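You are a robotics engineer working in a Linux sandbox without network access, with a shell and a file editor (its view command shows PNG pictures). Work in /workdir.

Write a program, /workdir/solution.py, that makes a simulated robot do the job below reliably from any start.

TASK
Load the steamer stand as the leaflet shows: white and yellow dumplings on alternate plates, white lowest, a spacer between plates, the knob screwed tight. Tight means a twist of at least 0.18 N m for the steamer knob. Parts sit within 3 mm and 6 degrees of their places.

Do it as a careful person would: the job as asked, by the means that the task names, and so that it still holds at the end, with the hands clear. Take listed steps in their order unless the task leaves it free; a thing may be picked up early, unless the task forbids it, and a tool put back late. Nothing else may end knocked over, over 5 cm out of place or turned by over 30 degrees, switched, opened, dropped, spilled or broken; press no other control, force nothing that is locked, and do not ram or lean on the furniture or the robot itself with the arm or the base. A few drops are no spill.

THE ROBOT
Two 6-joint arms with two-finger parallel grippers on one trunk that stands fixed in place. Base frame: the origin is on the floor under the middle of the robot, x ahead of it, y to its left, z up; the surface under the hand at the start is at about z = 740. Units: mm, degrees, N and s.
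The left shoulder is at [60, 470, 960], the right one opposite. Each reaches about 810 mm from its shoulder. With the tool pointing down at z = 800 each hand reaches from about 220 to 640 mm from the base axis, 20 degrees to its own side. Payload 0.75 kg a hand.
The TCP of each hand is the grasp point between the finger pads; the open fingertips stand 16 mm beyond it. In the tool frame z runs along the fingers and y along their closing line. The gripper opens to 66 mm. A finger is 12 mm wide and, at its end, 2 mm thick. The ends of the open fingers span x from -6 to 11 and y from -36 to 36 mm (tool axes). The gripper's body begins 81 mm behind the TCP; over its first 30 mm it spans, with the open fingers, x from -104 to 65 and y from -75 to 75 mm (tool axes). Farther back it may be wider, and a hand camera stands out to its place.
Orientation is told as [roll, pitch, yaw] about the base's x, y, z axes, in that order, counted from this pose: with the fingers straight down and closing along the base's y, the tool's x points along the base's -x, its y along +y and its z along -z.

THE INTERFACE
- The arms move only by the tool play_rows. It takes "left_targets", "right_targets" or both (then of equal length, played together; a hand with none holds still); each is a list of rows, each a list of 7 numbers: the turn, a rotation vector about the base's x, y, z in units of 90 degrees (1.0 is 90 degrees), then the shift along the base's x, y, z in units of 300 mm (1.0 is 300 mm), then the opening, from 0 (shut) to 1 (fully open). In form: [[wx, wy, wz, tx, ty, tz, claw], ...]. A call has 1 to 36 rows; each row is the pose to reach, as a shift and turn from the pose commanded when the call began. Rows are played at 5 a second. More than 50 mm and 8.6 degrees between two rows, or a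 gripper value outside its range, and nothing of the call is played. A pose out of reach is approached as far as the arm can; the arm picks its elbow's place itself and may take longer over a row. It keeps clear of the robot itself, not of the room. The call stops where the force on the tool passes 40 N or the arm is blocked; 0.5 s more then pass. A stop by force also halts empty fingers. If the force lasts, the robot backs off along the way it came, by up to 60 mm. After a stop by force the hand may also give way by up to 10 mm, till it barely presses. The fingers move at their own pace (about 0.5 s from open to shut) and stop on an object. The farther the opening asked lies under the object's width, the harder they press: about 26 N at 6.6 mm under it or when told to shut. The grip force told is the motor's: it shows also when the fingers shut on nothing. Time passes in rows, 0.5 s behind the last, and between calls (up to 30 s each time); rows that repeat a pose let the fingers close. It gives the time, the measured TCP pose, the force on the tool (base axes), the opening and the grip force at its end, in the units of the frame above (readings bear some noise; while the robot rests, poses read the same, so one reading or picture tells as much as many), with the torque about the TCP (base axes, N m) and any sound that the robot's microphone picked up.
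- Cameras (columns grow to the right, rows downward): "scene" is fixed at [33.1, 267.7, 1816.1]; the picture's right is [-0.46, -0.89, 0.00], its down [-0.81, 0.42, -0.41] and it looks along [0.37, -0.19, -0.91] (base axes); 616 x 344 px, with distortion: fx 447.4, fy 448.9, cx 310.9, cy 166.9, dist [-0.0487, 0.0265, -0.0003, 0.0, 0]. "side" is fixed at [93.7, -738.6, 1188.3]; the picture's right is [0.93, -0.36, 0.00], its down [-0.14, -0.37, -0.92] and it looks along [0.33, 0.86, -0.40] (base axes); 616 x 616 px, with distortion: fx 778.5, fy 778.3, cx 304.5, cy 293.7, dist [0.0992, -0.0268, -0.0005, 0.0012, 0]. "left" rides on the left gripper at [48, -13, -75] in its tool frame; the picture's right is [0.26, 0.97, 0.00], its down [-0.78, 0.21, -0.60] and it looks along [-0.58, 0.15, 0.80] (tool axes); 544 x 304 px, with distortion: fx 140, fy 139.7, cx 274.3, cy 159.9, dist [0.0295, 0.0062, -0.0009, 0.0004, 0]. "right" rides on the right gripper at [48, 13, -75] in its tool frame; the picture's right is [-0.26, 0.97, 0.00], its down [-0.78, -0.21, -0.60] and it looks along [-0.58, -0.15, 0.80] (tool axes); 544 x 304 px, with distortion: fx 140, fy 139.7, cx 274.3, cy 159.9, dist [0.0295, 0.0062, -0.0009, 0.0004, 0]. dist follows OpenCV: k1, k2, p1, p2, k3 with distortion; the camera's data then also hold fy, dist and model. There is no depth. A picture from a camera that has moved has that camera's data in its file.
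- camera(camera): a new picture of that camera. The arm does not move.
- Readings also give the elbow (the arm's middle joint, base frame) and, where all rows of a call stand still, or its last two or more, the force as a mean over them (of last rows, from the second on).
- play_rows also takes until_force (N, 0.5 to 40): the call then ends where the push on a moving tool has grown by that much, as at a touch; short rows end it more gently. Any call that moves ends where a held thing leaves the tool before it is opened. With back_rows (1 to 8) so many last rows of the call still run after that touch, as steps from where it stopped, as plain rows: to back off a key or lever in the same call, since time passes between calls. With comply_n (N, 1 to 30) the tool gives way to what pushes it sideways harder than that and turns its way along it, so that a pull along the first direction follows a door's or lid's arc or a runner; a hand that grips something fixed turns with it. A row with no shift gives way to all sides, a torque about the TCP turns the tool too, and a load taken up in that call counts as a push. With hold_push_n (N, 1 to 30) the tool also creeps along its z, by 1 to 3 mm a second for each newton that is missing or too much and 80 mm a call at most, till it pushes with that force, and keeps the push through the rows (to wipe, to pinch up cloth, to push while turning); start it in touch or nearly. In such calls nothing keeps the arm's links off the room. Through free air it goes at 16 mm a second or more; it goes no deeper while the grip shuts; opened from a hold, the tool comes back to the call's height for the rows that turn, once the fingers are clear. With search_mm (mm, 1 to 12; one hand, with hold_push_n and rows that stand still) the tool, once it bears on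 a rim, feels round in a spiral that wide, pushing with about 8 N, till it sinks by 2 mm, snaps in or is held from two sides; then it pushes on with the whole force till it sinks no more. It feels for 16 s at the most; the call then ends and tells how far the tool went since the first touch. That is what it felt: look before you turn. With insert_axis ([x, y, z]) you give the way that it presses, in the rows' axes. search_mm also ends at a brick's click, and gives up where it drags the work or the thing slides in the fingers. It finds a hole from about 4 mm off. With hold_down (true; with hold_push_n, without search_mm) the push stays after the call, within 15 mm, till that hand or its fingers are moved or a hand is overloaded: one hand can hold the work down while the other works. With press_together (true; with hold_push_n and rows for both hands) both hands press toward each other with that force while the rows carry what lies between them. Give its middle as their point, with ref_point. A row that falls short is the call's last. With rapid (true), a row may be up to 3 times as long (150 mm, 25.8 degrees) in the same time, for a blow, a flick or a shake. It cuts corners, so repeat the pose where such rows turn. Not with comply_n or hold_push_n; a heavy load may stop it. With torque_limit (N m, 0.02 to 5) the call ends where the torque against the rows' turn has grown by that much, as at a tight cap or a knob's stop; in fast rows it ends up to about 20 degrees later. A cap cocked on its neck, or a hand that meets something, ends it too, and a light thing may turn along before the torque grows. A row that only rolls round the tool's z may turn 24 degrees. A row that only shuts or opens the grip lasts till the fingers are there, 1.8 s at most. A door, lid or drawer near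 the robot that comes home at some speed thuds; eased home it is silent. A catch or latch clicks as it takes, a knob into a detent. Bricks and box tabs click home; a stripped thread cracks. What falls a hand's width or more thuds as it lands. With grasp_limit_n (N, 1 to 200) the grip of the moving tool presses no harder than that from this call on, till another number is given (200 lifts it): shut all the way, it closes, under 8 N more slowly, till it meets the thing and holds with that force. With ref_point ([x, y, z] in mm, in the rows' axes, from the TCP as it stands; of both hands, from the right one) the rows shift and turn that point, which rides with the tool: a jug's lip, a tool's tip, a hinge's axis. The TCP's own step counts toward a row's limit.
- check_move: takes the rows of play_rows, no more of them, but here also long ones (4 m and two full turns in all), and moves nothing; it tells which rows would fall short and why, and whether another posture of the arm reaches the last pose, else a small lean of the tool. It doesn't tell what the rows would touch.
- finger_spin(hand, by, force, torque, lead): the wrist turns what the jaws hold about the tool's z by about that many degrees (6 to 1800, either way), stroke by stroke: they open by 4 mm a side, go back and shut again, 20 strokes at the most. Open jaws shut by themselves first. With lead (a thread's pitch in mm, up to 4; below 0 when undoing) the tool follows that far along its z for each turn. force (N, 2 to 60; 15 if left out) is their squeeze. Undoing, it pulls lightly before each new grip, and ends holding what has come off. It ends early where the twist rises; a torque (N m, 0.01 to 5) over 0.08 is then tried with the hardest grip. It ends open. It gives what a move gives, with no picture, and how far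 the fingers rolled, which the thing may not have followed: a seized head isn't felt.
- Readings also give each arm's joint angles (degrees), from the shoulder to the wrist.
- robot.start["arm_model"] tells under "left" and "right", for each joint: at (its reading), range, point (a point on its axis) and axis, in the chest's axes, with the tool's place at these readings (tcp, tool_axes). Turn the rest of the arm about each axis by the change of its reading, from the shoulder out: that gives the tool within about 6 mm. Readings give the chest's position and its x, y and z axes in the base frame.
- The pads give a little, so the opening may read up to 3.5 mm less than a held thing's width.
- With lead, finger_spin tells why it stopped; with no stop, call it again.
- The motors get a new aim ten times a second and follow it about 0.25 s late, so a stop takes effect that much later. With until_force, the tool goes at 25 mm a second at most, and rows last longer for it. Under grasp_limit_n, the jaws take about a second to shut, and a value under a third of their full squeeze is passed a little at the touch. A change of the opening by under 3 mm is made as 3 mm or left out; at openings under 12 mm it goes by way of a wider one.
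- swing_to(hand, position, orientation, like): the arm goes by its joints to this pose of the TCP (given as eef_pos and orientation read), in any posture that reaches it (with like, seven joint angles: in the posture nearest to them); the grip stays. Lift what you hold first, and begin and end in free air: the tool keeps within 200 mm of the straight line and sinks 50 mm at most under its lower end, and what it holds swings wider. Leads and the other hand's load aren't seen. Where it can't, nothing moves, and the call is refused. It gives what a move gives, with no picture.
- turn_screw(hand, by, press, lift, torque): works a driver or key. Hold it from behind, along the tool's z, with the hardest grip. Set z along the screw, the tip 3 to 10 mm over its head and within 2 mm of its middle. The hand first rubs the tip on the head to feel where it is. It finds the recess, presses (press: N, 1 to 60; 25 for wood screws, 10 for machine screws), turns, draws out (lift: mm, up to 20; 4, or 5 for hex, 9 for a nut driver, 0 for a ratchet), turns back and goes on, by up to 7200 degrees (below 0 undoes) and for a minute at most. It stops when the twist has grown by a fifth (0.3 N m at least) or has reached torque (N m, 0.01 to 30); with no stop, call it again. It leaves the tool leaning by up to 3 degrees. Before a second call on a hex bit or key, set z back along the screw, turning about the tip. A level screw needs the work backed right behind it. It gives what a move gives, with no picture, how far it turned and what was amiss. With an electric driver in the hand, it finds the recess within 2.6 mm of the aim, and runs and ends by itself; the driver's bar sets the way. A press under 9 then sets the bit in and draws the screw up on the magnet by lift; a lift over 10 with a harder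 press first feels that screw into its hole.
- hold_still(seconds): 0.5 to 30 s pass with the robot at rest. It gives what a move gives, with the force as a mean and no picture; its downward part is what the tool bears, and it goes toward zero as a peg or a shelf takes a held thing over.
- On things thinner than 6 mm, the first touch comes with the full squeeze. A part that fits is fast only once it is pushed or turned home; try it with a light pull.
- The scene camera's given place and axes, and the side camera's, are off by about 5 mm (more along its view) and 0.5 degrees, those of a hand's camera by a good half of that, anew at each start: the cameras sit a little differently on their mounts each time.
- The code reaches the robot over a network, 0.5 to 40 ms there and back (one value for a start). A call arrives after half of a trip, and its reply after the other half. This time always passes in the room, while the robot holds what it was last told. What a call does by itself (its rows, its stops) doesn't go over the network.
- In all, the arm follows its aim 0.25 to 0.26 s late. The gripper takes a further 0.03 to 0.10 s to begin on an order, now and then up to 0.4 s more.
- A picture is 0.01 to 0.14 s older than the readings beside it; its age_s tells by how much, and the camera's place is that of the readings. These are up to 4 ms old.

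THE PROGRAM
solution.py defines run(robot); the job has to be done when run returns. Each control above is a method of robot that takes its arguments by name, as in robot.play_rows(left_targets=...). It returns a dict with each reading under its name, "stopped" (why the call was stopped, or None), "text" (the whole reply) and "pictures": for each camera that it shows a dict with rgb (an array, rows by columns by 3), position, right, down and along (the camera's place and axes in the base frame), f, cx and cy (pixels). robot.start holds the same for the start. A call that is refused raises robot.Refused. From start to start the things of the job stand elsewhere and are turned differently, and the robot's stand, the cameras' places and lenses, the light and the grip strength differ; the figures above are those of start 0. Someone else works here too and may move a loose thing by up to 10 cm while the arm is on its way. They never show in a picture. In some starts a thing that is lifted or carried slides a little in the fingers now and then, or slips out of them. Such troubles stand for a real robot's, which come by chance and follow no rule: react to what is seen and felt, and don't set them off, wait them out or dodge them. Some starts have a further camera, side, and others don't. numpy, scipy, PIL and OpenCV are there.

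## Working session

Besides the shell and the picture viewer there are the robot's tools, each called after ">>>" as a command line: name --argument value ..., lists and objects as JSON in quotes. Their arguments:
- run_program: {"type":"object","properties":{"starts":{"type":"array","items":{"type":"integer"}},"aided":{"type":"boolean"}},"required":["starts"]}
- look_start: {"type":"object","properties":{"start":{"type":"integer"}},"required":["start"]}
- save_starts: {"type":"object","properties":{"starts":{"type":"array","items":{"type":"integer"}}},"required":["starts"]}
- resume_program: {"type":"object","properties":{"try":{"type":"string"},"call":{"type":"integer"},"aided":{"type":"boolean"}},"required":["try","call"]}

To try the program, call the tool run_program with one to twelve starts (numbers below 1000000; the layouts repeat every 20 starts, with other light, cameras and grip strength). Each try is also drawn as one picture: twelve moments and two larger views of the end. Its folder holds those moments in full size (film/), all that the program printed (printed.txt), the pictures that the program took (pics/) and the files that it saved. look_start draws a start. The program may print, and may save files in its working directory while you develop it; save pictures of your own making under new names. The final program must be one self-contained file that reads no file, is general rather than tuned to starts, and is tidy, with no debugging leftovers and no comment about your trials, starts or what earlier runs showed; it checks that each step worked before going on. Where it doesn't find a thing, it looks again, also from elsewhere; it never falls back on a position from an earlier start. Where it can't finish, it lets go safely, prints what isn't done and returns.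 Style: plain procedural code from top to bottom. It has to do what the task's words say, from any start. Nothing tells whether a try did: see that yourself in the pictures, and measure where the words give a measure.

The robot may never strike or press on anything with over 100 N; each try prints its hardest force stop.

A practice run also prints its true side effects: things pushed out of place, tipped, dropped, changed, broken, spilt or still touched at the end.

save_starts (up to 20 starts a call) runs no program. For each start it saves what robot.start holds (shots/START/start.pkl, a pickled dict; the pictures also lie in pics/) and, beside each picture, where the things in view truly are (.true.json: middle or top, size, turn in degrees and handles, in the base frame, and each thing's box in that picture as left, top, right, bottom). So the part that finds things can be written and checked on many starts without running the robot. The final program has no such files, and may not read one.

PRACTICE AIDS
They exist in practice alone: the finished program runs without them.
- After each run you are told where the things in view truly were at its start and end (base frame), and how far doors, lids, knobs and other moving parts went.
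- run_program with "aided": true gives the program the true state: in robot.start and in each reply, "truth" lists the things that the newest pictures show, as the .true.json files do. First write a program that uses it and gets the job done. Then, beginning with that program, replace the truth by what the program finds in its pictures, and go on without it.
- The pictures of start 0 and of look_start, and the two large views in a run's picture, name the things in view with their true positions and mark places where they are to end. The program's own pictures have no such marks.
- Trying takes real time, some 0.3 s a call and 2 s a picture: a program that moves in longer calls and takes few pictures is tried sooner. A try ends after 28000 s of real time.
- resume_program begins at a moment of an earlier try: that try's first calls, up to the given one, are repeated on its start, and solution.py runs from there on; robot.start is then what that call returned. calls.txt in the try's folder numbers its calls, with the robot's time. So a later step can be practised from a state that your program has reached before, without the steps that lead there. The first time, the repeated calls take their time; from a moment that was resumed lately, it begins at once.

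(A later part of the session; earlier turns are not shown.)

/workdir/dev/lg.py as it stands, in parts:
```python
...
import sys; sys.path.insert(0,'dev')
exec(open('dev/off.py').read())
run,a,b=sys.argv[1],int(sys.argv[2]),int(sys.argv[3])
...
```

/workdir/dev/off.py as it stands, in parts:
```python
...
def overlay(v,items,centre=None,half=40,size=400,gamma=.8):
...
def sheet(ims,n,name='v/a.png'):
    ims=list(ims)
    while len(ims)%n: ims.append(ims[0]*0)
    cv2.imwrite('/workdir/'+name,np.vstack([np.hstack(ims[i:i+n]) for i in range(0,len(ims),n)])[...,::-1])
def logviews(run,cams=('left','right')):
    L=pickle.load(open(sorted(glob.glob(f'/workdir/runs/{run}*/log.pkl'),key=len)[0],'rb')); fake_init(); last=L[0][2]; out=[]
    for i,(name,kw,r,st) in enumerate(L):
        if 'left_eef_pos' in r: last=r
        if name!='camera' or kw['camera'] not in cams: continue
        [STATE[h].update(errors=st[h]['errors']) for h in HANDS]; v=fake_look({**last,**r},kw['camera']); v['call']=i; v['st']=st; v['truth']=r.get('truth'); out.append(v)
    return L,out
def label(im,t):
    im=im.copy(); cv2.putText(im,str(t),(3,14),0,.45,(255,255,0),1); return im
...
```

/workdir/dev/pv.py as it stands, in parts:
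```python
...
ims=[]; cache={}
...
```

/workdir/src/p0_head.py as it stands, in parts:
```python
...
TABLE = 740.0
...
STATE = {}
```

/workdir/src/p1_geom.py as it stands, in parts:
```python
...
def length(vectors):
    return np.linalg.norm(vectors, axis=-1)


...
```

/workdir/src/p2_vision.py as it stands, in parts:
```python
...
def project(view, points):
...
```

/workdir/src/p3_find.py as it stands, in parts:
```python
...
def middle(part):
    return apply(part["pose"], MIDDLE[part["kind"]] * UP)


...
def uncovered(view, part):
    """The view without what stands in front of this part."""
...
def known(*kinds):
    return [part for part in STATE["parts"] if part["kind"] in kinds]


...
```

>>> run_program --starts '[40,41,42,45,46,47,48,51]'

```text
start 40: the program ran to its end; ended at 1159 s after 779 calls; force stops 0; side effects: none; picture: runs/024_start40/film.png
truly, at the start (base frame, mm): steamer stand middle [384.0, 64.0, 826.0], turned -95.0 degrees; steamer plate middle [266.0, 275.0, 754.0], turned -90.0 degrees; white dumpling middle [351.0, -130.0, 759.0], turned 5.0 degrees; white dumpling middle [330.0, -186.0, 759.0], turned 31.0 degrees; white dumpling middle [308.0, -239.0, 759.0], turned -72.0 degrees; brass spacer middle [286.0, 122.0, 750.0], turned -115.0 degrees; steamer plate middle [457.0, 266.0, 754.0], turned -60.0 degrees; yellow dumpling middle [457.0, -170.0, 759.0], turned -18.0 degrees; yellow dumpling middle [437.0, -223.0, 759.0], turned -177.0 degrees; yellow dumpling middle [417.0, -279.0, 759.0], turned 103.0 degrees; brass spacer middle [272.0, 78.0, 750.0], turned -75.0 degrees; steamer plate middle [258.0, 474.0, 754.0], turned -40.0 degrees; white dumpling middle [404.0, -151.0, 759.0], turned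 -142.0 degrees; white dumpling middle [383.0, -203.0, 759.0], turned -8.0 degrees; white dumpling middle [363.0, -257.0, 759.0], turned 32.0 degrees; brass spacer middle [308.0, -52.0, 750.0], turned -90.0 degrees
truly, at the end (base frame, mm): steamer stand middle [383.0, 41.0, 826.0], turned -97.0 degrees; steamer plate middle [384.0, 41.0, 805.0], turned -4.0 degrees; white dumpling middle [423.0, 61.0, 768.0], turned -21.0 degrees; white dumpling middle [382.0, -3.0, 768.0], turned 96.0 degrees; white dumpling middle [348.0, 66.0, 852.0], turned 16.0 degrees; brass spacer middle [384.0, 41.0, 788.0], turned -99.0 degrees; steamer plate middle [384.0, 41.0, 763.0], turned -64.0 degrees; yellow dumpling middle [386.0, 84.0, 810.0], turned -18.0 degrees; yellow dumpling middle [347.0, 22.0, 810.0], turned 176.0 degrees; yellow dumpling middle [419.0, 17.0, 894.0], turned 61.0 degrees; brass spacer middle [384.0, 41.0, 830.0], turned -50.0 degrees; steamer plate middle [384.0, 41.0, 847.0], turned 54.0 degrees; white dumpling middle [350.0, 66.0, 768.0], turned -86.0 degrees; white dumpling middle [422.0, 59.0, 852.0], turned 60.0 degrees; white dumpling middle [379.0, 0.0, 852.0], turned 109.0 degrees; brass spacer middle [384.0, 41.0, 872.0], turned -134.0 degrees
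Mishap: the plate is not where it should be.
The steamer is loaded and its knob is tight.
calls 780 pics 168 cpu 127

start 41: the program ran to its end; ended at 1164 s after 772 calls; force stops 0; side effects: none; picture: runs/024_start41/film.png
truly, at the start (base frame, mm): steamer stand middle [471.0, 15.0, 826.0], turned -74.0 degrees; steamer plate middle [308.0, 213.0, 754.0], turned -86.0 degrees; white dumpling middle [326.0, -209.0, 759.0], turned 31.0 degrees; white dumpling middle [332.0, -268.0, 759.0], turned 57.0 degrees; white dumpling middle [337.0, -325.0, 759.0], turned -45.0 degrees; brass spacer middle [324.0, -8.0, 750.0], turned -126.0 degrees; steamer plate middle [508.0, 229.0, 754.0], turned -71.0 degrees; yellow dumpling middle [438.0, -196.0, 759.0], turned 9.0 degrees; yellow dumpling middle [445.0, -253.0, 759.0], turned -150.0 degrees; yellow dumpling middle [452.0, -311.0, 759.0], turned 129.0 degrees; brass spacer middle [278.0, 60.0, 750.0], turned -67.0 degrees; steamer plate middle [316.0, 405.0, 754.0], turned -40.0 degrees; white dumpling middle [382.0, -203.0, 759.0], turned -115.0 degrees; white dumpling middle [388.0, -259.0, 759.0], turned 19.0 degrees; white dumpling middle [394.0, -316.0, 759.0], turned 59.0 degrees; brass spacer middle [269.0, 20.0, 750.0], turned -89.0 degrees
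truly, at the end (base frame, mm): steamer stand middle [417.0, -76.0, 826.0], turned -74.0 degrees; steamer plate middle [417.0, -76.0, 847.0], turned -29.0 degrees; white dumpling middle [373.0, -79.0, 768.0], turned 82.0 degrees; white dumpling middle [437.0, -41.0, 852.0], turned -16.0 degrees; white dumpling middle [374.0, -76.0, 852.0], turned 41.0 degrees; brass spacer middle [417.0, -76.0, 788.0], turned -112.0 degrees; steamer plate middle [417.0, -76.0, 763.0], turned -148.0 degrees; yellow dumpling middle [394.0, -41.0, 810.0], turned 16.0 degrees; yellow dumpling middle [396.0, -115.0, 810.0], turned -133.0 degrees; yellow dumpling middle [394.0, -39.0, 894.0], turned -157.0 degrees; brass spacer middle [417.0, -76.0, 872.0], turned -89.0 degrees; steamer plate middle [417.0, -76.0, 805.0], turned 32.0 degrees; white dumpling middle [439.0, -114.0, 768.0], turned -141.0 degrees; white dumpling middle [436.0, -38.0, 768.0], turned 52.0 degrees; white dumpling middle [438.0, -113.0, 852.0], turned 24.0 degrees; brass spacer middle [417.0, -76.0, 830.0], turned -112.0 degrees
The steamer is loaded and its knob is tight.
calls 773 pics 157 cpu 126

start 42: the program ran to its end; ended at 463 s after 210 calls; force stops 4, the hardest at 44 N; side effects: none; picture: runs/024_start42/film.png
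truly, at the start (base frame, mm): steamer stand middle [516.0, 1.0, 826.0], turned -98.0 degrees; steamer plate middle [366.0, 225.0, 754.0], turned -90.0 degrees; white dumpling middle [351.0, -174.0, 759.0], turned 19.0 degrees; white dumpling middle [345.0, -233.0, 759.0], turned 46.0 degrees; white dumpling middle [338.0, -290.0, 759.0], turned -57.0 degrees; brass spacer middle [285.0, 110.0, 750.0], turned -59.0 degrees; steamer plate middle [569.0, 211.0, 754.0], turned -72.0 degrees; yellow dumpling middle [463.0, -185.0, 759.0], turned -3.0 degrees; yellow dumpling middle [458.0, -241.0, 759.0], turned -162.0 degrees; yellow dumpling middle [453.0, -300.0, 759.0], turned 117.0 degrees; brass spacer middle [358.0, 76.0, 750.0], turned -88.0 degrees; steamer plate middle [366.0, 405.0, 754.0], turned -40.0 degrees; white dumpling middle [407.0, -180.0, 759.0], turned -127.0 degrees; white dumpling middle [401.0, -236.0, 759.0], turned 7.0 degrees; white dumpling middle [395.0, -293.0, 759.0], turned 47.0 degrees; brass spacer middle [393.0, -90.0, 750.0], turned 170.0 degrees
truly, at the end (base frame, mm): steamer stand middle [410.0, -54.0, 826.0], turned -88.0 degrees; steamer plate middle [366.0, 225.0, 754.0], turned -90.0 degrees; white dumpling middle [353.0, -171.0, 759.0], turned 19.0 degrees; white dumpling middle [347.0, -231.0, 759.0], turned 45.0 degrees; white dumpling middle [339.0, -287.0, 759.0], turned -57.0 degrees; brass spacer middle [285.0, 110.0, 750.0], turned -59.0 degrees; steamer plate middle [569.0, 211.0, 754.0], turned -72.0 degrees; yellow dumpling middle [466.0, -183.0, 759.0], turned -3.0 degrees; yellow dumpling middle [460.0, -240.0, 759.0], turned -163.0 degrees; yellow dumpling middle [454.0, -299.0, 759.0], turned 117.0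 degrees; brass spacer middle [358.0, 76.0, 750.0], turned -88.0 degrees; steamer plate middle [410.0, -54.0, 763.0], turned -20.0 degrees; white dumpling middle [410.0, -178.0, 759.0], turned -128.0 degrees; white dumpling middle [403.0, -234.0, 759.0], turned 7.0 degrees; white dumpling middle [396.0, -291.0, 759.0], turned 46.0 degrees; brass spacer middle [291.0, -120.0, 750.0], turned 172.0 degrees
Mishap: stopped in row 3 (right hand): the force on the tool passed its limit at 40 N (the readings are from a
Mishap: stopped in row 3 (right hand): the force on the tool passed its limit at 44 N (the readings are from a
Mishap: stopped in row 3 (right hand): the force on the tool passed its limit at 40 N (the readings are from a
Mishap: stopped in row 2 (right hand): the force on the tool passed its limit at 40 N (the readings are from a
Not done: the knob is not tight. Still to go on the stand: 3 x plate, 6 x yellow dumpling, 1 x knob, 3 x space
calls 211 pics 66 cpu 108

start 45: the program ran to its end; ended at 365 s after 163 calls; force stops 0; side effects: none; picture: runs/024_start45/film.png
truly, at the start (base frame, mm): steamer stand middle [520.0, 22.0, 826.0], turned -86.0 degrees; steamer plate middle [366.0, 225.0, 754.0], turned -90.0 degrees; white dumpling middle [379.0, -214.0, 759.0], turned 23.0 degrees; white dumpling middle [376.0, -273.0, 759.0], turned 49.0 degrees; white dumpling middle [372.0, -330.0, 759.0], turned -54.0 degrees; brass spacer middle [397.0, 38.0, 750.0], turned -69.0 degrees; steamer plate middle [561.0, 222.0, 754.0], turned -75.0 degrees; yellow dumpling middle [492.0, -219.0, 759.0], turned 0.0 degrees; yellow dumpling middle [489.0, -275.0, 759.0], turned -159.0 degrees; yellow dumpling middle [487.0, -334.0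, 759.0], turned 121.0 degrees; brass spacer middle [414.0, 94.0, 750.0], turned -77.0 degrees; steamer plate middle [366.0, 405.0, 754.0], turned -40.0 degrees; white dumpling middle [435.0, -217.0, 759.0], turned -124.0 degrees; white dumpling middle [432.0, -273.0, 759.0], turned 10.0 degrees; white dumpling middle [429.0, -330.0, 759.0], turned 50.0 degrees; brass spacer middle [329.0, 57.0, 750.0], turned -82.0 degrees
truly, at the end (base frame, mm): steamer stand middle [428.0, -78.0, 826.0], turned -77.0 degrees; steamer plate middle [366.0, 225.0, 754.0], turned -90.0 degrees; white dumpling middle [379.0, -214.0, 759.0], turned 23.0 degrees; white dumpling middle [376.0, -273.0, 759.0], turned 49.0 degrees; white dumpling middle [372.0, -330.0, 759.0], turned -54.0 degrees; brass spacer middle [372.0, -4.0, 749.0], turned 113.0 degrees; steamer plate middle [428.0, -77.0, 763.0], turned -65.0 degrees; yellow dumpling middle [492.0, -219.0, 759.0], turned 0.0 degrees; yellow dumpling middle [489.0, -275.0, 759.0], turned -159.0 degrees; yellow dumpling middle [487.0, -334.0, 759.0], turned 121.0 degrees; brass spacer middle [414.0, 94.0, 750.0], turned -77.0 degrees; steamer plate middle [366.0, 405.0, 754.0], turned -40.0 degrees; white dumpling middle [435.0, -217.0, 759.0], turned -124.0 degrees; white dumpling middle [432.0, -273.0, 759.0], turned 10.0 degrees; white dumpling middle [429.0, -330.0, 759.0], turned 50.0 degrees; brass spacer middle [329.0, 57.0, 750.0], turned -82.0 degrees
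Mishap: the spacer slipped out of the fingers.
Mishap: no hand gets at the spacer.
Mishap: no hand gets at the spacer.
Mishap: no hand gets at the spacer.
Not done: the knob is not tight. Still to go on the stand: 3 x plate, 6 x yellow dumpling, 1 x knob, 3 x space
calls 164 pics 53 cpu 90

start 46: the program ran to its end; ended at 310 s after 116 calls; force stops 0; side effects: none; picture: runs/024_start46/film.png
truly, at the start (base frame, mm): steamer stand middle [546.0, -39.0, 826.0], turned -70.0 degrees; steamer plate middle [416.0, 175.0, 754.0], turned -90.0 degrees; white dumpling middle [446.0, -287.0, 759.0], turned 51.0 degrees; white dumpling middle [472.0, -341.0, 759.0], turned 77.0 degrees; white dumpling middle [495.0, -393.0, 759.0], turned -25.0 degrees; brass spacer middle [333.0, 16.0, 750.0], turned -99.0 degrees; steamer plate middle [598.0, 175.0, 754.0], turned -65.0 degrees; yellow dumpling middle [548.0, -238.0, 759.0], turned 29.0 degrees; yellow dumpling middle [572.0, -289.0, 759.0], turned -131.0 degrees; yellow dumpling middle [599.0, -341.0, 759.0], turned 149.0 degrees; brass spacer middle [431.0, -49.0, 750.0], turned -63.0 degrees; steamer plate middle [411.0, 383.0, 754.0], turned -44.0 degrees; white dumpling middle [497.0, -263.0, 759.0], turned -96.0 degrees; white dumpling middle [521.0, -314.0, 759.0], turned 39.0 degrees; white dumpling middle [546.0, -366.0, 759.0], turned 78.0 degrees; brass spacer middle [396.0, 35.0, 750.0], turned -111.0 degrees
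truly, at the end (base frame, mm): steamer stand middle [546.0, -39.0, 826.0], turned -70.0 degrees; steamer plate middle [416.0, 175.0, 754.0], turned -90.0 degrees; white dumpling middle [446.0, -287.0, 759.0], turned 51.0 degrees; white dumpling middle [472.0, -341.0, 759.0], turned 77.0 degrees; white dumpling middle [495.0, -393.0, 759.0], turned -25.0 degrees; brass spacer middle [333.0, 16.0, 750.0], turned -99.0 degrees; steamer plate middle [598.0, 175.0, 754.0], turned -65.0 degrees; yellow dumpling middle [548.0, -238.0, 759.0], turned 29.0 degrees; yellow dumpling middle [572.0, -289.0, 759.0], turned -131.0 degrees; yellow dumpling middle [599.0, -341.0, 759.0], turned 149.0 degrees; brass spacer middle [431.0, -49.0, 750.0], turned -63.0 degrees; steamer plate middle [411.0, 383.0, 754.0], turned -44.0 degrees; white dumpling middle [497.0, -263.0, 759.0], turned -96.0 degrees; white dumpling middle [521.0, -314.0, 759.0], turned 39.0 degrees; white dumpling middle [546.0, -366.0, 759.0], turned 78.0 degrees; brass spacer middle [396.0, 35.0, 750.0], turned -111.0 degrees
Mishap: the spacer is not where it should be.
Mishap: the spacer is not where it should be.
Mishap: no hand gets at the spacer.
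Mishap: the spacer is not where it should be.
Not done: the knob is not tight. Still to go on the stand: 4 x plate, 6 x yellow dumpling, 1 x knob, 3 x space
calls 117 pics 44 cpu 88

start 47: the program ran to its end; ended at 683 s after 398 calls; force stops 0; side effects: none; picture: runs/024_start47/film.png
truly, at the start (base frame, mm): steamer stand middle [489.0, 14.0, 826.0], turned -72.0 degrees; steamer plate middle [366.0, 225.0, 754.0], turned -90.0 degrees; white dumpling middle [331.0, -194.0, 759.0], turned 33.0 degrees; white dumpling middle [340.0, -253.0, 759.0], turned 59.0 degrees; white dumpling middle [346.0, -310.0, 759.0], turned -43.0 degrees; brass spacer middle [301.0, 84.0, 750.0], turned -90.0 degrees; steamer plate middle [548.0, 225.0, 754.0], turned -65.0 degrees; yellow dumpling middle [443.0, -178.0, 759.0], turned 11.0 degrees; yellow dumpling middle [451.0, -234.0, 759.0], turned -149.0 degrees; yellow dumpling middle [460.0, -293.0, 759.0], turned 131.0 degrees; brass spacer middle [372.0, 111.0, 750.0], turned -11.0 degrees; steamer plate middle [365.0, 442.0, 754.0], turned -40.0 degrees; white dumpling middle [387.0, -187.0, 759.0], turned -114.0 degrees; white dumpling middle [395.0, -243.0, 759.0], turned 21.0 degrees; white dumpling middle [402.0, -300.0, 759.0], turned 60.0 degrees; brass spacer middle [359.0, 26.0, 750.0], turned 64.0 degrees
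truly, at the end (base frame, mm): steamer stand middle [397.0, -57.0, 826.0], turned -73.0 degrees; steamer plate middle [366.0, 225.0, 754.0], turned -90.0 degrees; white dumpling middle [366.0, -30.0, 768.0], turned 94.0 degrees; white dumpling middle [340.0, -253.0, 759.0], turned 59.0 degrees; white dumpling middle [346.0, -310.0, 759.0], turned -43.0 degrees; brass spacer middle [301.0, 84.0, 750.0], turned -90.0 degrees; steamer plate middle [396.0, -57.0, 805.0], turned -137.0 degrees; yellow dumpling middle [426.0, -88.0, 810.0], turned -4.0 degrees; yellow dumpling middle [410.0, -15.0, 810.0], turned -154.0 degrees; yellow dumpling middle [460.0, -293.0, 759.0], turned 131.0 degrees; brass spacer middle [397.0, -57.0, 788.0], turned -21.0 degrees; steamer plate middle [397.0, -57.0, 763.0], turned 170.0 degrees; white dumpling middle [436.0, -43.0, 768.0], turned -103.0 degrees; white dumpling middle [389.0, -99.0, 768.0], turned 20.0 degrees; white dumpling middle [402.0, -300.0, 759.0], turned 60.0 degrees; brass spacer middle [397.0, -57.0, 830.0], turned 28.0 degrees
Mishap: no hand gets at the plate.
Mishap: no hand gets at the plate.
Mishap: no hand gets at the plate.
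Mishap: no hand gets at the plate.
Not done: the knob is not tight. Still to go on the stand: 2 x plate, 3 x yellow dumpling, 1 x knob, 1 x space
calls 399 pics 102 cpu 123

start 48: the program ran to its end; ended at 1364 s after 914 calls; force stops 0; side effects: none; picture: runs/024_start48/film.png
truly, at the start (base frame, mm): steamer stand middle [524.0, -31.0, 826.0], turned -75.0 degrees; steamer plate middle [416.0, 175.0, 754.0], turned -90.0 degrees; white dumpling middle [503.0, -198.0, 759.0], turned 6.0 degrees; white dumpling middle [483.0, -254.0, 759.0], turned 32.0 degrees; white dumpling middle [462.0, -307.0, 759.0], turned -71.0 degrees; brass spacer middle [328.0, -49.0, 750.0], turned -83.0 degrees; steamer plate middle [598.0, 175.0, 754.0], turned -65.0 degrees; yellow dumpling middle [610.0, -235.0, 759.0], turned -17.0 degrees; yellow dumpling middle [591.0, -289.0, 759.0], turned -176.0 degrees; yellow dumpling middle [572.0, -345.0, 759.0], turned 104.0 degrees; brass spacer middle [416.0, -67.0, 750.0], turned -79.0 degrees; steamer plate middle [414.0, 360.0, 754.0], turned -36.0 degrees; white dumpling middle [556.0, -217.0, 759.0], turned -141.0 degrees; white dumpling middle [537.0, -270.0, 759.0], turned -7.0 degrees; white dumpling middle [517.0, -324.0, 759.0], turned 33.0 degrees; brass spacer middle [398.0, 30.0, 750.0], turned 103.0 degrees
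truly, at the end (base frame, mm): steamer stand middle [419.0, -82.0, 826.0], turned -77.0 degrees; steamer plate middle [419.0, -82.0, 805.0], turned -80.0 degrees; white dumpling middle [433.0, -42.0, 768.0], turned -7.0 degrees; white dumpling middle [446.0, -115.0, 768.0], turned 30.0 degrees; white dumpling middle [448.0, -113.0, 852.0], turned -69.0 degrees; brass spacer middle [420.0, -82.0, 788.0], turned -53.0 degrees; steamer plate middle [419.0, -82.0, 889.0], turned -80.0 degrees; yellow dumpling middle [460.0, -74.0, 810.0], turned 40.0 degrees; yellow dumpling middle [392.0, -51.0, 810.0], turned -146.0 degrees; yellow dumpling middle [405.0, -124.0, 810.0], turned 137.0 degrees; brass spacer middle [419.0, -82.0, 830.0], turned -131.0 degrees; steamer plate middle [419.0, -82.0, 763.0], turned -139.0 degrees; white dumpling middle [376.0, -89.0, 768.0], turned -128.0 degrees; white dumpling middle [434.0, -41.0, 852.0], turned -7.0 degrees; white dumpling middle [377.0, -91.0, 852.0], turned 70.0 degrees; brass spacer middle [419.0, -82.0, 872.0], turned 103.0 degrees
Mishap: the spacer slipped out of the fingers.
Mishap: the knob is not where it should be.
The steamer is loaded and its knob is tight.
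calls 915 pics 196 cpu 140

start 51: the program ran to its end; ended at 1182 s after 767 calls; force stops 0; side effects: none; picture: runs/024_start51/film.png
truly, at the start (base frame, mm): steamer stand middle [503.0, -145.0, 826.0], turned -86.0 degrees; steamer plate middle [366.0, 75.0, 754.0], turned -90.0 degrees; white dumpling middle [343.0, -408.0, 759.0], turned 48.0 degrees; white dumpling middle [366.0, -463.0, 759.0], turned 74.0 degrees; white dumpling middle [387.0, -516.0, 759.0], turned -28.0 degrees; brass spacer middle [301.0, -42.0, 750.0], turned -150.0 degrees; steamer plate middle [593.0, 59.0, 754.0], turned -82.0 degrees; yellow dumpling middle [447.0, -364.0, 759.0], turned 26.0 degrees; yellow dumpling middle [469.0, -416.0, 759.0], turned -134.0 degrees; yellow dumpling middle [493.0, -470.0, 759.0], turned 146.0 degrees; brass spacer middle [428.0, -34.0, 750.0], turned -73.0 degrees; steamer plate middle [362.0, 267.0, 754.0], turned -40.0 degrees; white dumpling middle [395.0, -386.0, 759.0], turned -99.0 degrees; white dumpling middle [416.0, -439.0, 759.0], turned 36.0 degrees; white dumpling middle [438.0, -492.0, 759.0], turned 75.0 degrees; brass spacer middle [330.0, -170.0, 750.0], turned -3.0 degrees
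truly, at the end (base frame, mm): steamer stand middle [444.0, -103.0, 826.0], turned -95.0 degrees; steamer plate middle [444.0, -103.0, 763.0], turned -133.0 degrees; white dumpling middle [474.0, -133.0, 768.0], turned -24.0 degrees; white dumpling middle [453.0, -62.0, 852.0], turned -59.0 degrees; white dumpling middle [402.0, -114.0, 852.0], turned 70.0 degrees; brass spacer middle [443.0, -103.0, 830.0], turned 172.0 degrees; steamer plate middle [443.0, -103.0, 889.0], turned -75.0 degrees; yellow dumpling middle [411.0, -74.0, 810.0], turned 96.0 degrees; yellow dumpling middle [484.0, -91.0, 894.0], turned -57.0 degrees; yellow dumpling middle [432.0, -145.0, 894.0], turned -157.0 degrees; brass spacer middle [444.0, -103.0, 872.0], turned -86.0 degrees; steamer plate middle [443.0, -103.0, 805.0], turned 166.0 degrees; white dumpling middle [452.0, -61.0, 768.0], turned -31.0 degrees; white dumpling middle [401.0, -116.0, 768.0], turned 115.0 degrees; white dumpling middle [472.0, -133.0, 852.0], turned 61.0 degrees; brass spacer middle [444.0, -103.0, 788.0], turned 35.0 degrees
Mishap: the plate is not where it should be.
The steamer is loaded and its knob is tight.
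calls 768 pics 162 cpu 117
```

```bash
cd /workdir && for s in 42 45 46; do echo "=== $s"; tail -n +6 runs/024_start$s/trace.txt | cut -c1-200 | tail -n 48; done
```

```text
=== 42
  width 7.4
  locate 97 right stand [404.82 -55.38 739.2 ] [ 2.69 -0.33] yaw 0.0 score 0.63 share 0.78 
  locate 100 left stand [405.23 -55.15 739.21] [0.41 0.24] yaw 0.0 score 0.56 share 0.70 
== take plate 102 left head -120 tilt 47
  locate 103 left plate [362.34 405.01 739.91] [ 0.03 -0.35] yaw 49.9 score 0.93 share 0.91 
  width 17.8
  gauge 109 [ 0.41 -0.26 -0.72] [-0.05 -0.21  0.03] share 0.95 0.95 width 17.8
  gauge 113 [-0.01 -0.13 -0.1 ] [-0.24 -0.06  0.05] share 0.92 0.92 width 17.8
  watch 118 0.72 0.72
  in 119 [-0.82 -0.21 -0.09]
  in 120 [-0.06 -0.45  0.88]
  watch 121 0.68 0.68
  in 126 [ 0.43 -0.81  1.12]
  locate 130 left plate [405.44 -54.82 749.23] [0.21 0.32] yaw 69.8 score 0.98 share 1.00 
  seen plate 0.98
  locate 133 right plate [405.27 -55.59 749.24] [-0.17 -0.77] yaw 69.8 score 0.95 share 0.98 
== take spacer 135 right head 90 tilt 47
  locate 137 right spacer [ 286.62 -121.31  739.96] [ 0.14 -0.77] yaw 0.0 score 0.93 share 0.81 
  [call 142 play_rows stopped: stopped in row 3 (right hand): the force on the tool passed its limit at 40 N (the readings are from after the stop); the commanded pose is now the measured one]
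Mishap: stopped in row 3 (right hand): the force on the tool passed its limit at 40 N (the readings are from after the stop); the commanded pose is now the measured one.
  locate 153 right spacer [ 286.64 -120.81  739.84] [0.02 0.5 ] yaw 0.0 score 0.84 share 0.77 
  locate 153 right white [ 405.41 -180.84  743.15] [3.35 1.43] yaw 0.0 score 0.75 share 0.77 
  locate 153 right white [ 341.92 -234.71  742.95] [ 1.5 -0.5] yaw 0.0 score 0.81 share 0.76 
  locate 153 right white [ 348.11 -174.25  743.19] [1.57 0.38] yaw 0.0 score 0.79 share 0.77 
  locate 155 right plate [405.28 -55.37 749.17] [0.01 0.22] yaw 69.9 score 0.94 share 0.98 
== take spacer 157 right head 90 tilt 47
  locate 159 right spacer [ 286.93 -121.19  740.  ] [ 0.28 -0.39] yaw 0.0 score 0.93 share 0.82 
  [call 164 play_rows stopped: stopped in row 3 (right hand): the force on the tool passed its limit at 44 N (the readings are from after the stop); the commanded pose is now the measured one]
Mishap: stopped in row 3 (right hand): the force on the tool passed its limit at 44 N (the readings are from after the stop); the commanded pose is now the measured one.
  locate 175 right plate [404.97 -55.62 749.4 ] [-0.31 -0.25] yaw 70.0 score 0.66 share 0.84 
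  locate 175 right spacer [ 286.5  -121.23  739.69] [-0.43 -0.03] yaw 0.0 score 0.87 share 0.77 
  locate 175 right white [ 342.36 -233.56  742.9 ] [0.45 1.16] yaw 0.0 score 0.79 share 0.69 
  locate 175 left white [ 346.48 -173.15  743.11] [-1.64  1.1 ] yaw 0.0 score 0.73 share 0.91 
  locate 177 right plate [405.32 -55.42 749.15] [0.34 0.2 ] yaw 69.9 score 0.95 share 0.98 
== take spacer 179 right head 90 tilt 47
  locate 181 right spacer [ 286.99 -121.27  739.95] [ 0.49 -0.04] yaw 0.0 score 0.93 share 0.81 
  [call 186 play_rows stopped: stopped in row 3 (right hand): the force on the tool passed its limit at 40 N (the readings are from after the stop); the commanded pose is now the measured one]
Mishap: stopped in row 3 (right hand): the force on the tool passed its limit at 40 N (the readings are from after the stop); the commanded pose is now the measured one.
  locate 197 right spacer [ 286.57 -120.99  739.7 ] [-0.43  0.28] yaw 0.0 score 0.90 share 0.74 
  locate 197 right white [ 403.27 -178.68  743.13] [-2.13  2.15] yaw 0.0 score 0.68 share 0.77 
  locate 197 right white [ 342.53 -233.05  742.88] [0.17 0.51] yaw 0.0 score 0.79 share 0.64 
  locate 197 right white [ 349.19 -172.93  743.14] [2.71 0.22] yaw 0.0 score 0.81 share 0.71 
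  locate 199 right plate [405.24 -55.25 749.17] [-0.08  0.17] yaw 69.9 score 0.95 share 0.98 
== take spacer 201 right head 90 tilt 47
  locate 203 right spacer [ 286.87 -121.32  739.96] [ 0.3  -0.34] yaw 0.0 score 0.93 share 0.82 
  [call 208 play_rows stopped: stopped in row 2 (right hand): the force on the tool passed its limit at 40 N (the readings are from after the stop); the commanded pose is now the measured one]
Mishap: stopped in row 2 (right hand): the force on the tool passed its limit at 40 N (the readings are from after the stop); the commanded pose is now the measured one.
Not done: the knob is not tight. Still to go on the stand: 3 x plate, 6 x yellow dumpling, 1 x knob, 3 x spacer, 6 x white dumpling
=== 45
  gauge 62 [-0.34 -0.26 -0.17] [ 0.   -0.18  0.  ] share 1.00 1.00 width 26.4
  gauge 64 [-0.38 -0.06 -0.03] [ 0.03 -0.67  0.01] share 1.00 1.00 width 26.4
  set down [0.08 0.19 0.31]
  locate 70 right knob [322.57   7.47 740.  ] [0.53 0.48] yaw 60.0 score 0.91 share 1.00 
== take stand 71 right head 20 tilt 47
  locate 72 right stand [522.73  23.81 739.32] [-0.8  -0.76] yaw 0.0 score 0.54 share 0.73 
  width 7.5
  locate 81 right stand [431.18 -75.53 739.3 ] [ 2.65 -0.11] yaw 0.0 score 0.65 share 0.78 
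  locate 84 left stand [431.33 -75.58 739.33] [ 0.15 -0.05] yaw 0.0 score 0.55 share 0.70 
== take plate 86 left head -80 tilt 47
  locate 87 left plate [563.44 224.51 740.38] [-0.27 -0.48] yaw 15.0 score 0.94 share 1.00 
  width 18.3
  gauge 93 [ 0.45 -0.29 -0.06] [0.04 0.35 0.18] share 0.94 0.96 width 18.3
  gauge 96 [ 0.19 -0.12 -0.1 ] [-0.06  0.11  0.1 ] share 0.96 0.96 width 18.3
  watch 99 0.59 0.59
  in 100 [-0.05  0.23  0.08]
  in 101 [ 0.56 -1.16  7.78]
  in 103 [ 0.41 -0.68  0.07]
  watch 104 0.54 0.54
  in 109 [ 0.31 -0.73  0.45]
  locate 113 left plate [431.4  -75.27 749.34] [0.07 0.31] yaw 25.5 score 0.95 share 0.98 
  seen plate 0.95
  locate 116 right plate [430.79 -75.67 749.26] [-0.61 -0.4 ] yaw 25.5 score 0.96 share 0.98 
== take spacer 118 right head 20 tilt 47
  locate 120 right spacer [400.07  39.38 739.77] [-0.43 -0.74] yaw 0.0 score 0.94 share 0.82 
  width 18.0
  [call 125 play_rows stopped: stopped in row 5 (right hand): the held thing left the tool; the commanded pose is now the measured one]
Mishap: the spacer slipped out of the fingers.
  on the rod? spacer 0.03481485
  locate 137 left plate [431.37 -75.59 749.43] [0.58 0.08] yaw 25.5 score 0.86 share 0.92 
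  locate 137 left knob [322.99   7.75 740.09] [0.42 0.28] yaw 60.0 score 0.87 share 0.94 
  locate 137 left spacer [417.47  96.32 739.69] [ 0.93 -0.13] yaw 0.0 score 0.84 share 0.68 
  locate 137 left spacer [332.73  58.49 739.16] [ 0.4  -0.15] yaw 38.1 score 0.90 share 0.77 
  find spacer (375,-1,749)0.75L89
Mishap: no hand gets at the spacer.
  locate 149 left plate [431.26 -76.13 748.95] [-0.11 -0.54] yaw 25.6 score 0.87 share 0.92 
  locate 149 right knob [322.69   7.33 740.03] [-0.31 -0.42] yaw 60.0 score 0.82 share 0.91 
  locate 149 right spacer [416.29  95.65 739.55] [-1.18 -0.67] yaw -0.0 score 0.82 share 0.63 
  locate 149 right spacer [331.92  58.26 739.3 ] [-0.81 -0.23] yaw 38.1 score 0.73 share 0.63 
  locate 149 right spacer [366.23  -6.65 749.03] [-0.31 -1.  ] yaw -153.1 score 0.58 share 0.50 lean 90
Mishap: no hand gets at the spacer.
  locate 161 right plate [431.11 -76.32 748.83] [-0.16 -0.19] yaw 25.7 score 0.92 share 0.94 
  locate 161 right knob [322.51   7.11 739.91] [-0.18 -0.22] yaw 60.0 score 0.86 share 0.93 
  locate 161 right spacer [416.63  95.6  739.59] [ 0.34 -0.05] yaw -0.0 score 0.86 share 0.71 
  locate 161 right spacer [332.19  57.74 739.36] [ 0.27 -0.52] yaw 38.1 score 0.83 share 0.69 
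  locate 161 right spacer [366.02  -7.05 749.15] [-0.22 -0.41] yaw -158.2 score 0.71 share 0.60 lean 90
Mishap: no hand gets at the spacer.
Not done: the knob is not tight. Still to go on the stand: 3 x plate, 6 x yellow dumpling, 1 x knob, 3 x spacer, 6 x white dumpling
=== 46
  find knob (376,-92,765)0.91 (376,-92,765)0.91 (523,-308,753)0.23L89
  find spacer (334,11,749)0.70 (398,31,750)0.56 (432,-53,749)0.52 (843,5,748)0.40L89 (850,-33,748)0.20L90
  find white (448,-291,756)0.79 (474,-345,756)0.78 (522,-318,756)0.78 (499,-268,756)0.77 (546,-370,756)0.76 (497,-396,756)0.66 (402,30,756)0.53 (436,-55,756)0.50
stand shift [-100.  -55.   -0.] [548.99 -43.12 745.48]
== take knob 53 right head -10 tilt 37
  locate 55 right knob [376.4  -91.93 739.78] [-0.14  0.57] yaw 0.0 score 0.94 share 1.00 
  width 26.5
  gauge 62 [ 0.47 -0.17  0.04] [-0.02 -0.22 -0.01] share 0.97 0.97 width 26.5
  gauge 64 [ 0.   -0.    0.17] [0.   0.14 0.  ] share 0.94 0.94 width 26.5
  set down [ 0.12 -0.22  0.9 ]
  locate 70 right knob [356.57  67.06 740.02] [ 0.03 -0.43] yaw 40.0 score 0.94 share 1.00 
== take spacer 71 left head -30 tilt 37
  locate 73 left spacer [433.79 -50.18 739.96] [1.03 3.15] yaw 0.0 score 0.29 share 0.43 
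Mishap: the spacer is not where it should be.
  on the rod? spacer 0.01849982
  locate 84 left stand [549.11 -42.8  739.5 ] [0.12 0.32] yaw 0.0 score 0.77 share 0.75 
  locate 84 right knob [356.64  67.18 740.02] [0.07 0.12] yaw 40.0 score 0.91 share 0.92 
  locate 84 right spacer [334.87  11.15 739.81] [ 0.54 -0.44] yaw 0.0 score 0.89 share 0.71 
  locate 84 right spacer [398.27  30.68 739.96] [ 0.03 -1.07] yaw 0.0 score 0.78 share 0.76 
  find spacer (433,-53,750)0.64
stand shift [-100.  -55.   -0.] [549.11 -42.8  745.48]
== take spacer 85 left head -30 tilt 37
  locate 87 left spacer [440.01 -61.65 749.02] [ 6.55 -7.96] yaw -64.3 score 0.38 share 0.47 lean 90
Mishap: the spacer is not where it should be.
  on the rod? spacer -0.0085471235
  locate 98 right stand [550.97 -41.48 739.49] [1.86 1.31] yaw 0.0 score 0.63 share 0.70 
  locate 98 right knob [356.77  67.18 740.01] [0.13 0.  ] yaw 40.0 score 0.87 share 0.88 
  locate 98 right spacer [335.15  11.49 739.69] [0.28 0.34] yaw 0.0 score 0.76 share 0.60 
  locate 98 right spacer [398.55  32.17 740.17] [0.27 1.49] yaw 0.0 score 0.66 share 0.63 
  find spacer (433,-53,750)0.71
stand shift [-105.  -55.   -0.] [550.97 -41.48 745.48]
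== take spacer 99 left head -80 tilt 42
  locate 101 left spacer [426.66 -62.93 749.01] [-6.53 -9.19] yaw -137.9 score 0.39 share 0.48 lean 90
Mishap: no hand gets at the spacer.
  locate 111 left stand [548.42 -42.6  739.5 ] [-2.55 -1.11] yaw 0.0 score 0.84 share 0.86 
  locate 111 right knob [356.65  67.58 740.06] [-0.12  0.39] yaw 40.0 score 0.86 share 0.89 
  locate 111 right spacer [335.39  10.98 739.62] [ 0.24 -0.5 ] yaw 0.0 score 0.78 share 0.66 
  locate 111 right spacer [398.53  31.03 740.06] [-0.02 -1.14] yaw 0.0 score 0.78 share 0.65 
  locate 111 right spacer [433.31 -53.98 739.97] [6.65 8.96] yaw -0.0 score 0.72 share 0.61 
stand shift [-100.  -55.   -0.] [548.42 -42.6  745.48]
== take spacer 112 left head -80 tilt 42
  locate 114 left spacer [435.46 -50.6  740.01] [2.15 3.38] yaw -0.0 score 0.32 share 0.42 
Mishap: the spacer is not where it should be.
Not done: the knob is not tight. Still to go on the stand: 4 x plate, 6 x yellow dumpling, 1 x knob, 3 x spacer, 6 x white dumpling
```

```bash
cd /workdir && cat dev/lg.py dev/pv.py; python dev/lg.py 024_start42 135 143 | cut -c1-220; cat > dev/h1.py <<'E'
exec(open('dev/off.py').read())
L,V=logviews('024_start46'); ims=[]
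for c in (73,87,101,114):
    v=[v for v in V if v['call']==c][0]; STATE.update(v['st']['full'])
    p=min(known('spacer'),key=lambda p:length(middle(p)[:2]-[433,-53]))
    u=uncovered(v,p)
    ims.append(label(overlay(u,[('spacer',p['pose'])],None,30,330),c))
    g=dict(u,raw=np.repeat(np.clip(u['gold']*4+100,0,255).astype(np.uint8)[...,None],3,2)); ims.append(overlay(g,[],project(u,middle(p)),30,330))
sheet(ims,4)
E
python dev/h1.py
```

```text
"""print a range of a log: run first last"""
import sys; sys.path.insert(0,'dev')
exec(open('dev/off.py').read())
run,a,b=sys.argv[1],int(sys.argv[2]),int(sys.argv[3])
L=pickle.load(open(f'runs/{run}/log.pkl','rb')); fake_init()
np.set_printoptions(precision=1)
for i in range(a,b+1):
    n,kw,r,st=L[i]
    if n=='camera': print(i,'camera',kw['camera']); continue
    h='left' if 'left_targets' in kw else 'right'
    STATE[h]['errors']=st[h]['errors']
    q=inverse(h,frame(r[h+'_eef_pos'],Rotation.from_euler('xyz',r[h+'_orientation'],degrees=True).as_matrix()@about(1,180)))
    T=tool_pose(h,q); rows=np.array(kw[h+'_targets'])
    print(i,h[0],len(rows),'cmd',rows[-1,3:6]*300,'T',T[:3,3],'q',q.round(0).astype(int),'F',np.array(r[h+'_contact_force']).round(0).astype(int),'w',r[h+'_grip_width'],'STOP'*bool(r['stopped']),r.get('sound') or '')
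"""show logged pictures with known parts: run:call[:half] ..."""
import sys; sys.path.insert(0,'dev')
exec(open('dev/off.py').read())
ims=[]; cache={}
for a in sys.argv[1:]:
    run,c,*rest=a.split(':')
    if run not in cache: cache[run]=pickle.load(open(f'runs/{run}/log.pkl','rb'))
    L=cache[run]
    for c in map(int,c.split(',')):
        n,kw,r,st=L[c]; last=next(l[2] for l in L[c::-1] if 'left_eef_pos' in l[2])
        fake_init(); [STATE[h].update(errors=st[h]['errors']) for h in HANDS]
        v=fake_look({**last,**r},kw['camera'])
        im=(255*(v['raw']/255.)**.75).astype(np.uint8)
        ims.append(label(im,f'{run} {c} {kw["camera"]}'))
sheet(ims,2)
135 r 7 cmd [-122.2  -69.4  -42.6] T [ 286.2 -128.5  902.8] q [ 41   6 129  76  34  72] F [10  8 -5] w 31.4  
136 r 5 cmd [  -0.     1.3 -110.9] T [ 286.5 -128.3  803.8] q [ 41  23 132 105  34  37] F [-7 -6  7] w 31.4  
137 camera right
138 r 3 cmd [  1.   -1.8 -23.8] T [ 286.2 -128.8  780.7] q [ 41  28 131 111  35  30] F [-7 -4  7] w 31.4  
139 r 3 cmd [ -0.   -0.2 -14.6] T [ 286.3 -129.8  766. ] q [ 41  31 131 114  36  26] F [-6 -4  8] w 31.4  
140 r 3 cmd [-0.6  0.6 -8.1] T [ 288.2 -129.2  762.7] q [ 41  32 130 115  36  26] F [-11 -12  19] w 31.4  
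141 r 3 cmd [-2.   0.3 -4.4] T [ 289.1 -129.   762.5] q [ 41  32 130 115  36  26] F [-14 -14  31] w 31.4  
142 r 3 cmd [-2.3 -0.3 -4.3] T [ 289.7 -128.7  763.1] q [ 41  32 130 115  36  26] F [-1  1  4] w 31.4 STOP 
143 r 15 cmd [  1.1   0.5 222. ] T [ 288.6 -130.5  968.3] q [ 40  -3 125  60  39  93] F [ 1  1 -9] w 31.4  
```

View /workdir/v/a.png

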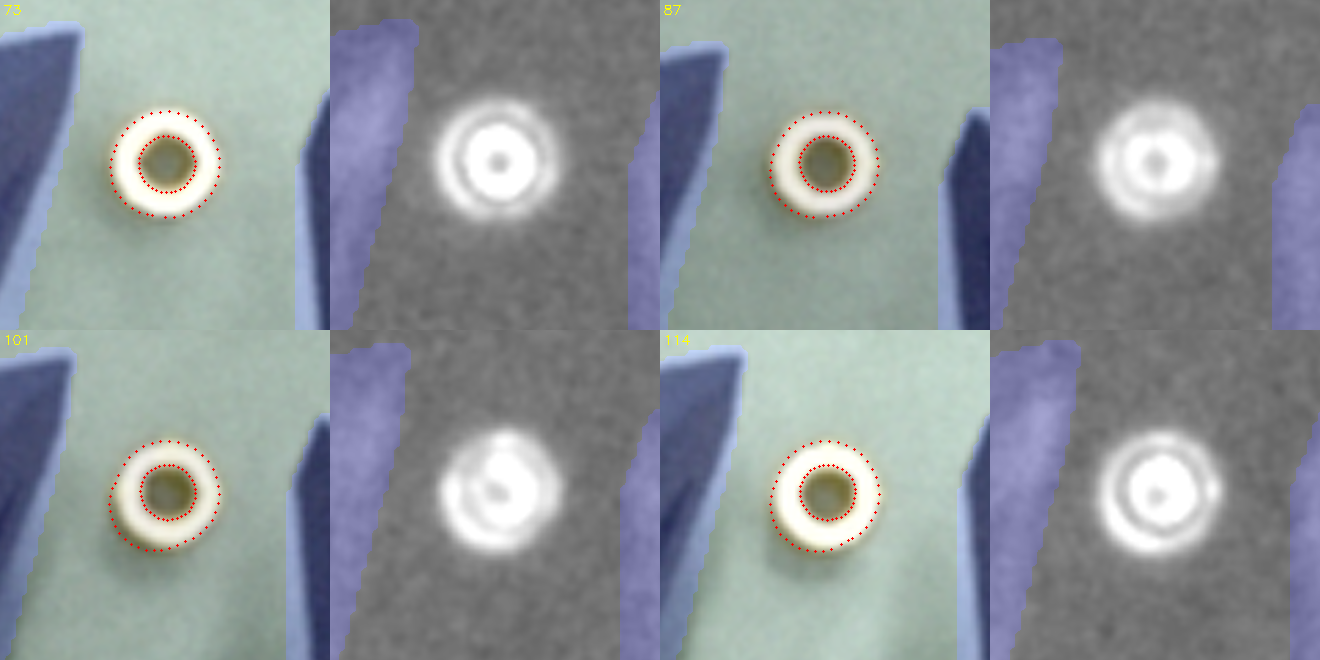

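```bash
cd /workdir && grep -n "locate.* plate\|== take\|stagger\|Mishap\|set down\|off by" runs/024_start47/trace.txt | cut -c1-130 | tail -n 62 | head -n 50; python dev/rot.py 024 | tail -n 12 | cut -c1-250
cat > dev/h2.py <<'E'
exec(open('dev/off.py').read())
L,V=logviews('024_start42'); ims=[]
STATE.update(V[-1]['st']['full'])
for v in [v for v in V if v['call'] in (137,146,149,151,153,155)][:4]:
    im=cv2.resize((255*(v['raw']/255.)**.75).astype(np.uint8),None,fx=1.5,fy=1.5,interpolation=cv2.INTER_CUBIC)
    T=STATE['tray']; P=np.concatenate([np.linspace(T[i],T[(i+1)%4],15) for i in range(4)])
    for u in project(v,np.c_[P,np.full(len(P),TABLE+15)]): cv2.circle(im,tuple(((u+.5)*1.5).astype(int).tolist()),1,(255,0,0),-1)
    ims.append(label(im,v['call']))
sheet(ims,2)
E
python dev/h2.py
```

```text
10:== take knob 52 left head -40 tilt 30
15:  set down [ 0.49 -0.47  0.38]
17:== take spacer 69 left head -0 tilt 10
22:  set down [1.06 1.26 0.35]
24:== take stand 87 right head 20 tilt 47
29:== take plate 103 left head 120 tilt 47
30:  locate 104 left plate [372.69 443.51 740.27] [ 1.24 -0.62] yaw 50.6 score 0.75 share 0.84 
39:  locate 129 left plate [404.33 -54.66 749.33] [ 0.05 -0.45] yaw -99.7 score 0.96 share 0.99 
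41:  locate 131 left plate [404.7  -54.59 749.4 ] [0.37 0.07] yaw -99.7 score 0.95 share 0.99 
42:== take spacer 133 left head -20 tilt 47
53:  locate 160 left plate [404.49 -54.99 749.25] [-0.21 -0.4 ] yaw -99.7 score 0.97 share 0.99 
55:== take white 161 right head 120 tilt 37
60:  locate 171 right plate [405.05 -55.04 749.58] [ 0.55 -0.05] yaw -99.7 score 0.72 share 0.87 
61:  set down [-0.07  0.29  2.  ]
62:  locate 177 right plate [404.91 -54.86 749.34] [-0.14  0.18] yaw -99.2 score 0.84 share 0.91 
64:  off by [-1.34 -0.65]
65:== take white 178 right head -50 tilt 30
70:  locate 191 right plate [405.28 -55.52 749.32] [ 0.38 -0.66] yaw -99.4 score 0.93 share 0.95 
71:  set down [1.49 1.54 1.  ]
72:  locate 198 right plate [405.29 -55.36 749.27] [0.01 0.16] yaw -99.4 score 0.93 share 0.93 
74:  off by [ 1.4  -0.11]
75:== take white 199 right head 120 tilt 30
80:  locate 212 right plate [405.   -54.92 749.4 ] [-0.29  0.43] yaw -99.4 score 0.89 share 0.91 
81:  set down [-0.04  0.91  0.77]
82:  locate 220 right plate [405.03 -54.78 749.32] [0.04 0.14] yaw -99.3 score 0.87 share 0.90 
84:  off by [-0.18  0.89]
85:  locate 224 left plate [404.53 -54.91 749.29] [-0.51 -0.13] yaw -99.4 score 0.94 share 0.97 
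86:== take plate 226 left head 30 tilt 47
87:  locate 227 left plate [554.86 227.2  740.51] [-0.37 -0.59] yaw 25.2 score 0.80 share 0.87 
99:  locate 258 left plate [404.06 -54.52 791.32] [-0.47  0.39] yaw -41.1 score 0.98 share 1.00 
101:  locate 261 right plate [404.46 -55.18 791.17] [ 0.4  -0.66] yaw -41.2 score 0.96 share 0.98 
102:== take spacer 263 right head 40 tilt 20
112:  locate 291 right plate [404.55 -55.25 791.14] [ 0.09 -0.07] yaw -41.2 score 0.97 share 0.98 
114:== take yellow 292 right head -20 tilt 42
119:  locate 304 right plate [404.7  -55.6  791.23] [ 0.15 -0.35] yaw -41.2 score 0.67 share 0.84 
120:  set down [0.56 0.97 2.07]
121:  locate 310 right plate [404.5  -55.45 791.23] [-0.2   0.16] yaw -41.0 score 0.82 share 0.86 
123:  off by [0.61 0.2 ]
124:== take yellow 311 right head 90 tilt 20
129:  locate 325 right plate [404.57 -54.99 791.54] [0.07 0.46] yaw -41.3 score 0.83 share 0.91 
130:  set down [-0.4   1.09  1.  ]
131:  locate 334 right plate [404.54 -54.7  791.47] [-0.03  0.29] yaw -46.9 score 0.84 share 0.92 
133:  off by [0.44 0.33]
134:== take yellow 335 right head 60 tilt 20
139:  locate 347 right plate [404.88 -54.69 791.21] [0.34 0.01] yaw -46.6 score 0.87 share 0.91 
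140:  set down [0.34 0.21 0.93]
141:  locate 353 right plate [404.56 -54.64 791.26] [-0.32  0.05] yaw -46.4 score 0.91 share 0.94 
143:  off by [-0.36 -0.53]
144:stagger 7.060302186085323
145:Mishap: no hand gets at the plate.
   dyaw  -1.4 w 266 r tilt 30 rel  -43 side 1.0 z 0.6 off 0.9
   dyaw   0.0 y 387 r tilt 30 rel   57 side 0.1 z 0.5 off 1.8
   dyaw   0.0 w 496 r tilt 30 rel  179 side -1.1 z 0.8 off 1.7
   dyaw  -2.6 w 519 r tilt 30 rel  -42 side 0.9 z -0.0 off 0.5
   dyaw   3.6 w 538 r tilt 20 rel  100 side 0.0 z 1.1 off 3.3
   dyaw   1.2 w 556 r tilt 20 rel   62 side 0.1 z 1.2 off 0.3
runs/024_start51/trace.txt 12
   dyaw   0.0 w 151 r tilt 42 rel   80 side -0.6 z -0.6 off 1.8
   dyaw   0.1 w 192 r tilt 30 rel  -39 side 0.6 z 0.8 off 1.7
   dyaw   0.0 y 321 r tilt 30 rel   40 side -0.0 z 0.7 off 1.5
   dyaw   0.0 w 482 r tilt 30 rel  -56 side -0.2 z 0.1 off 1.6
   dyaw   0.2 y 596 r tilt 20 rel  -88 side -0.9 z 0.3 off 1.7
```

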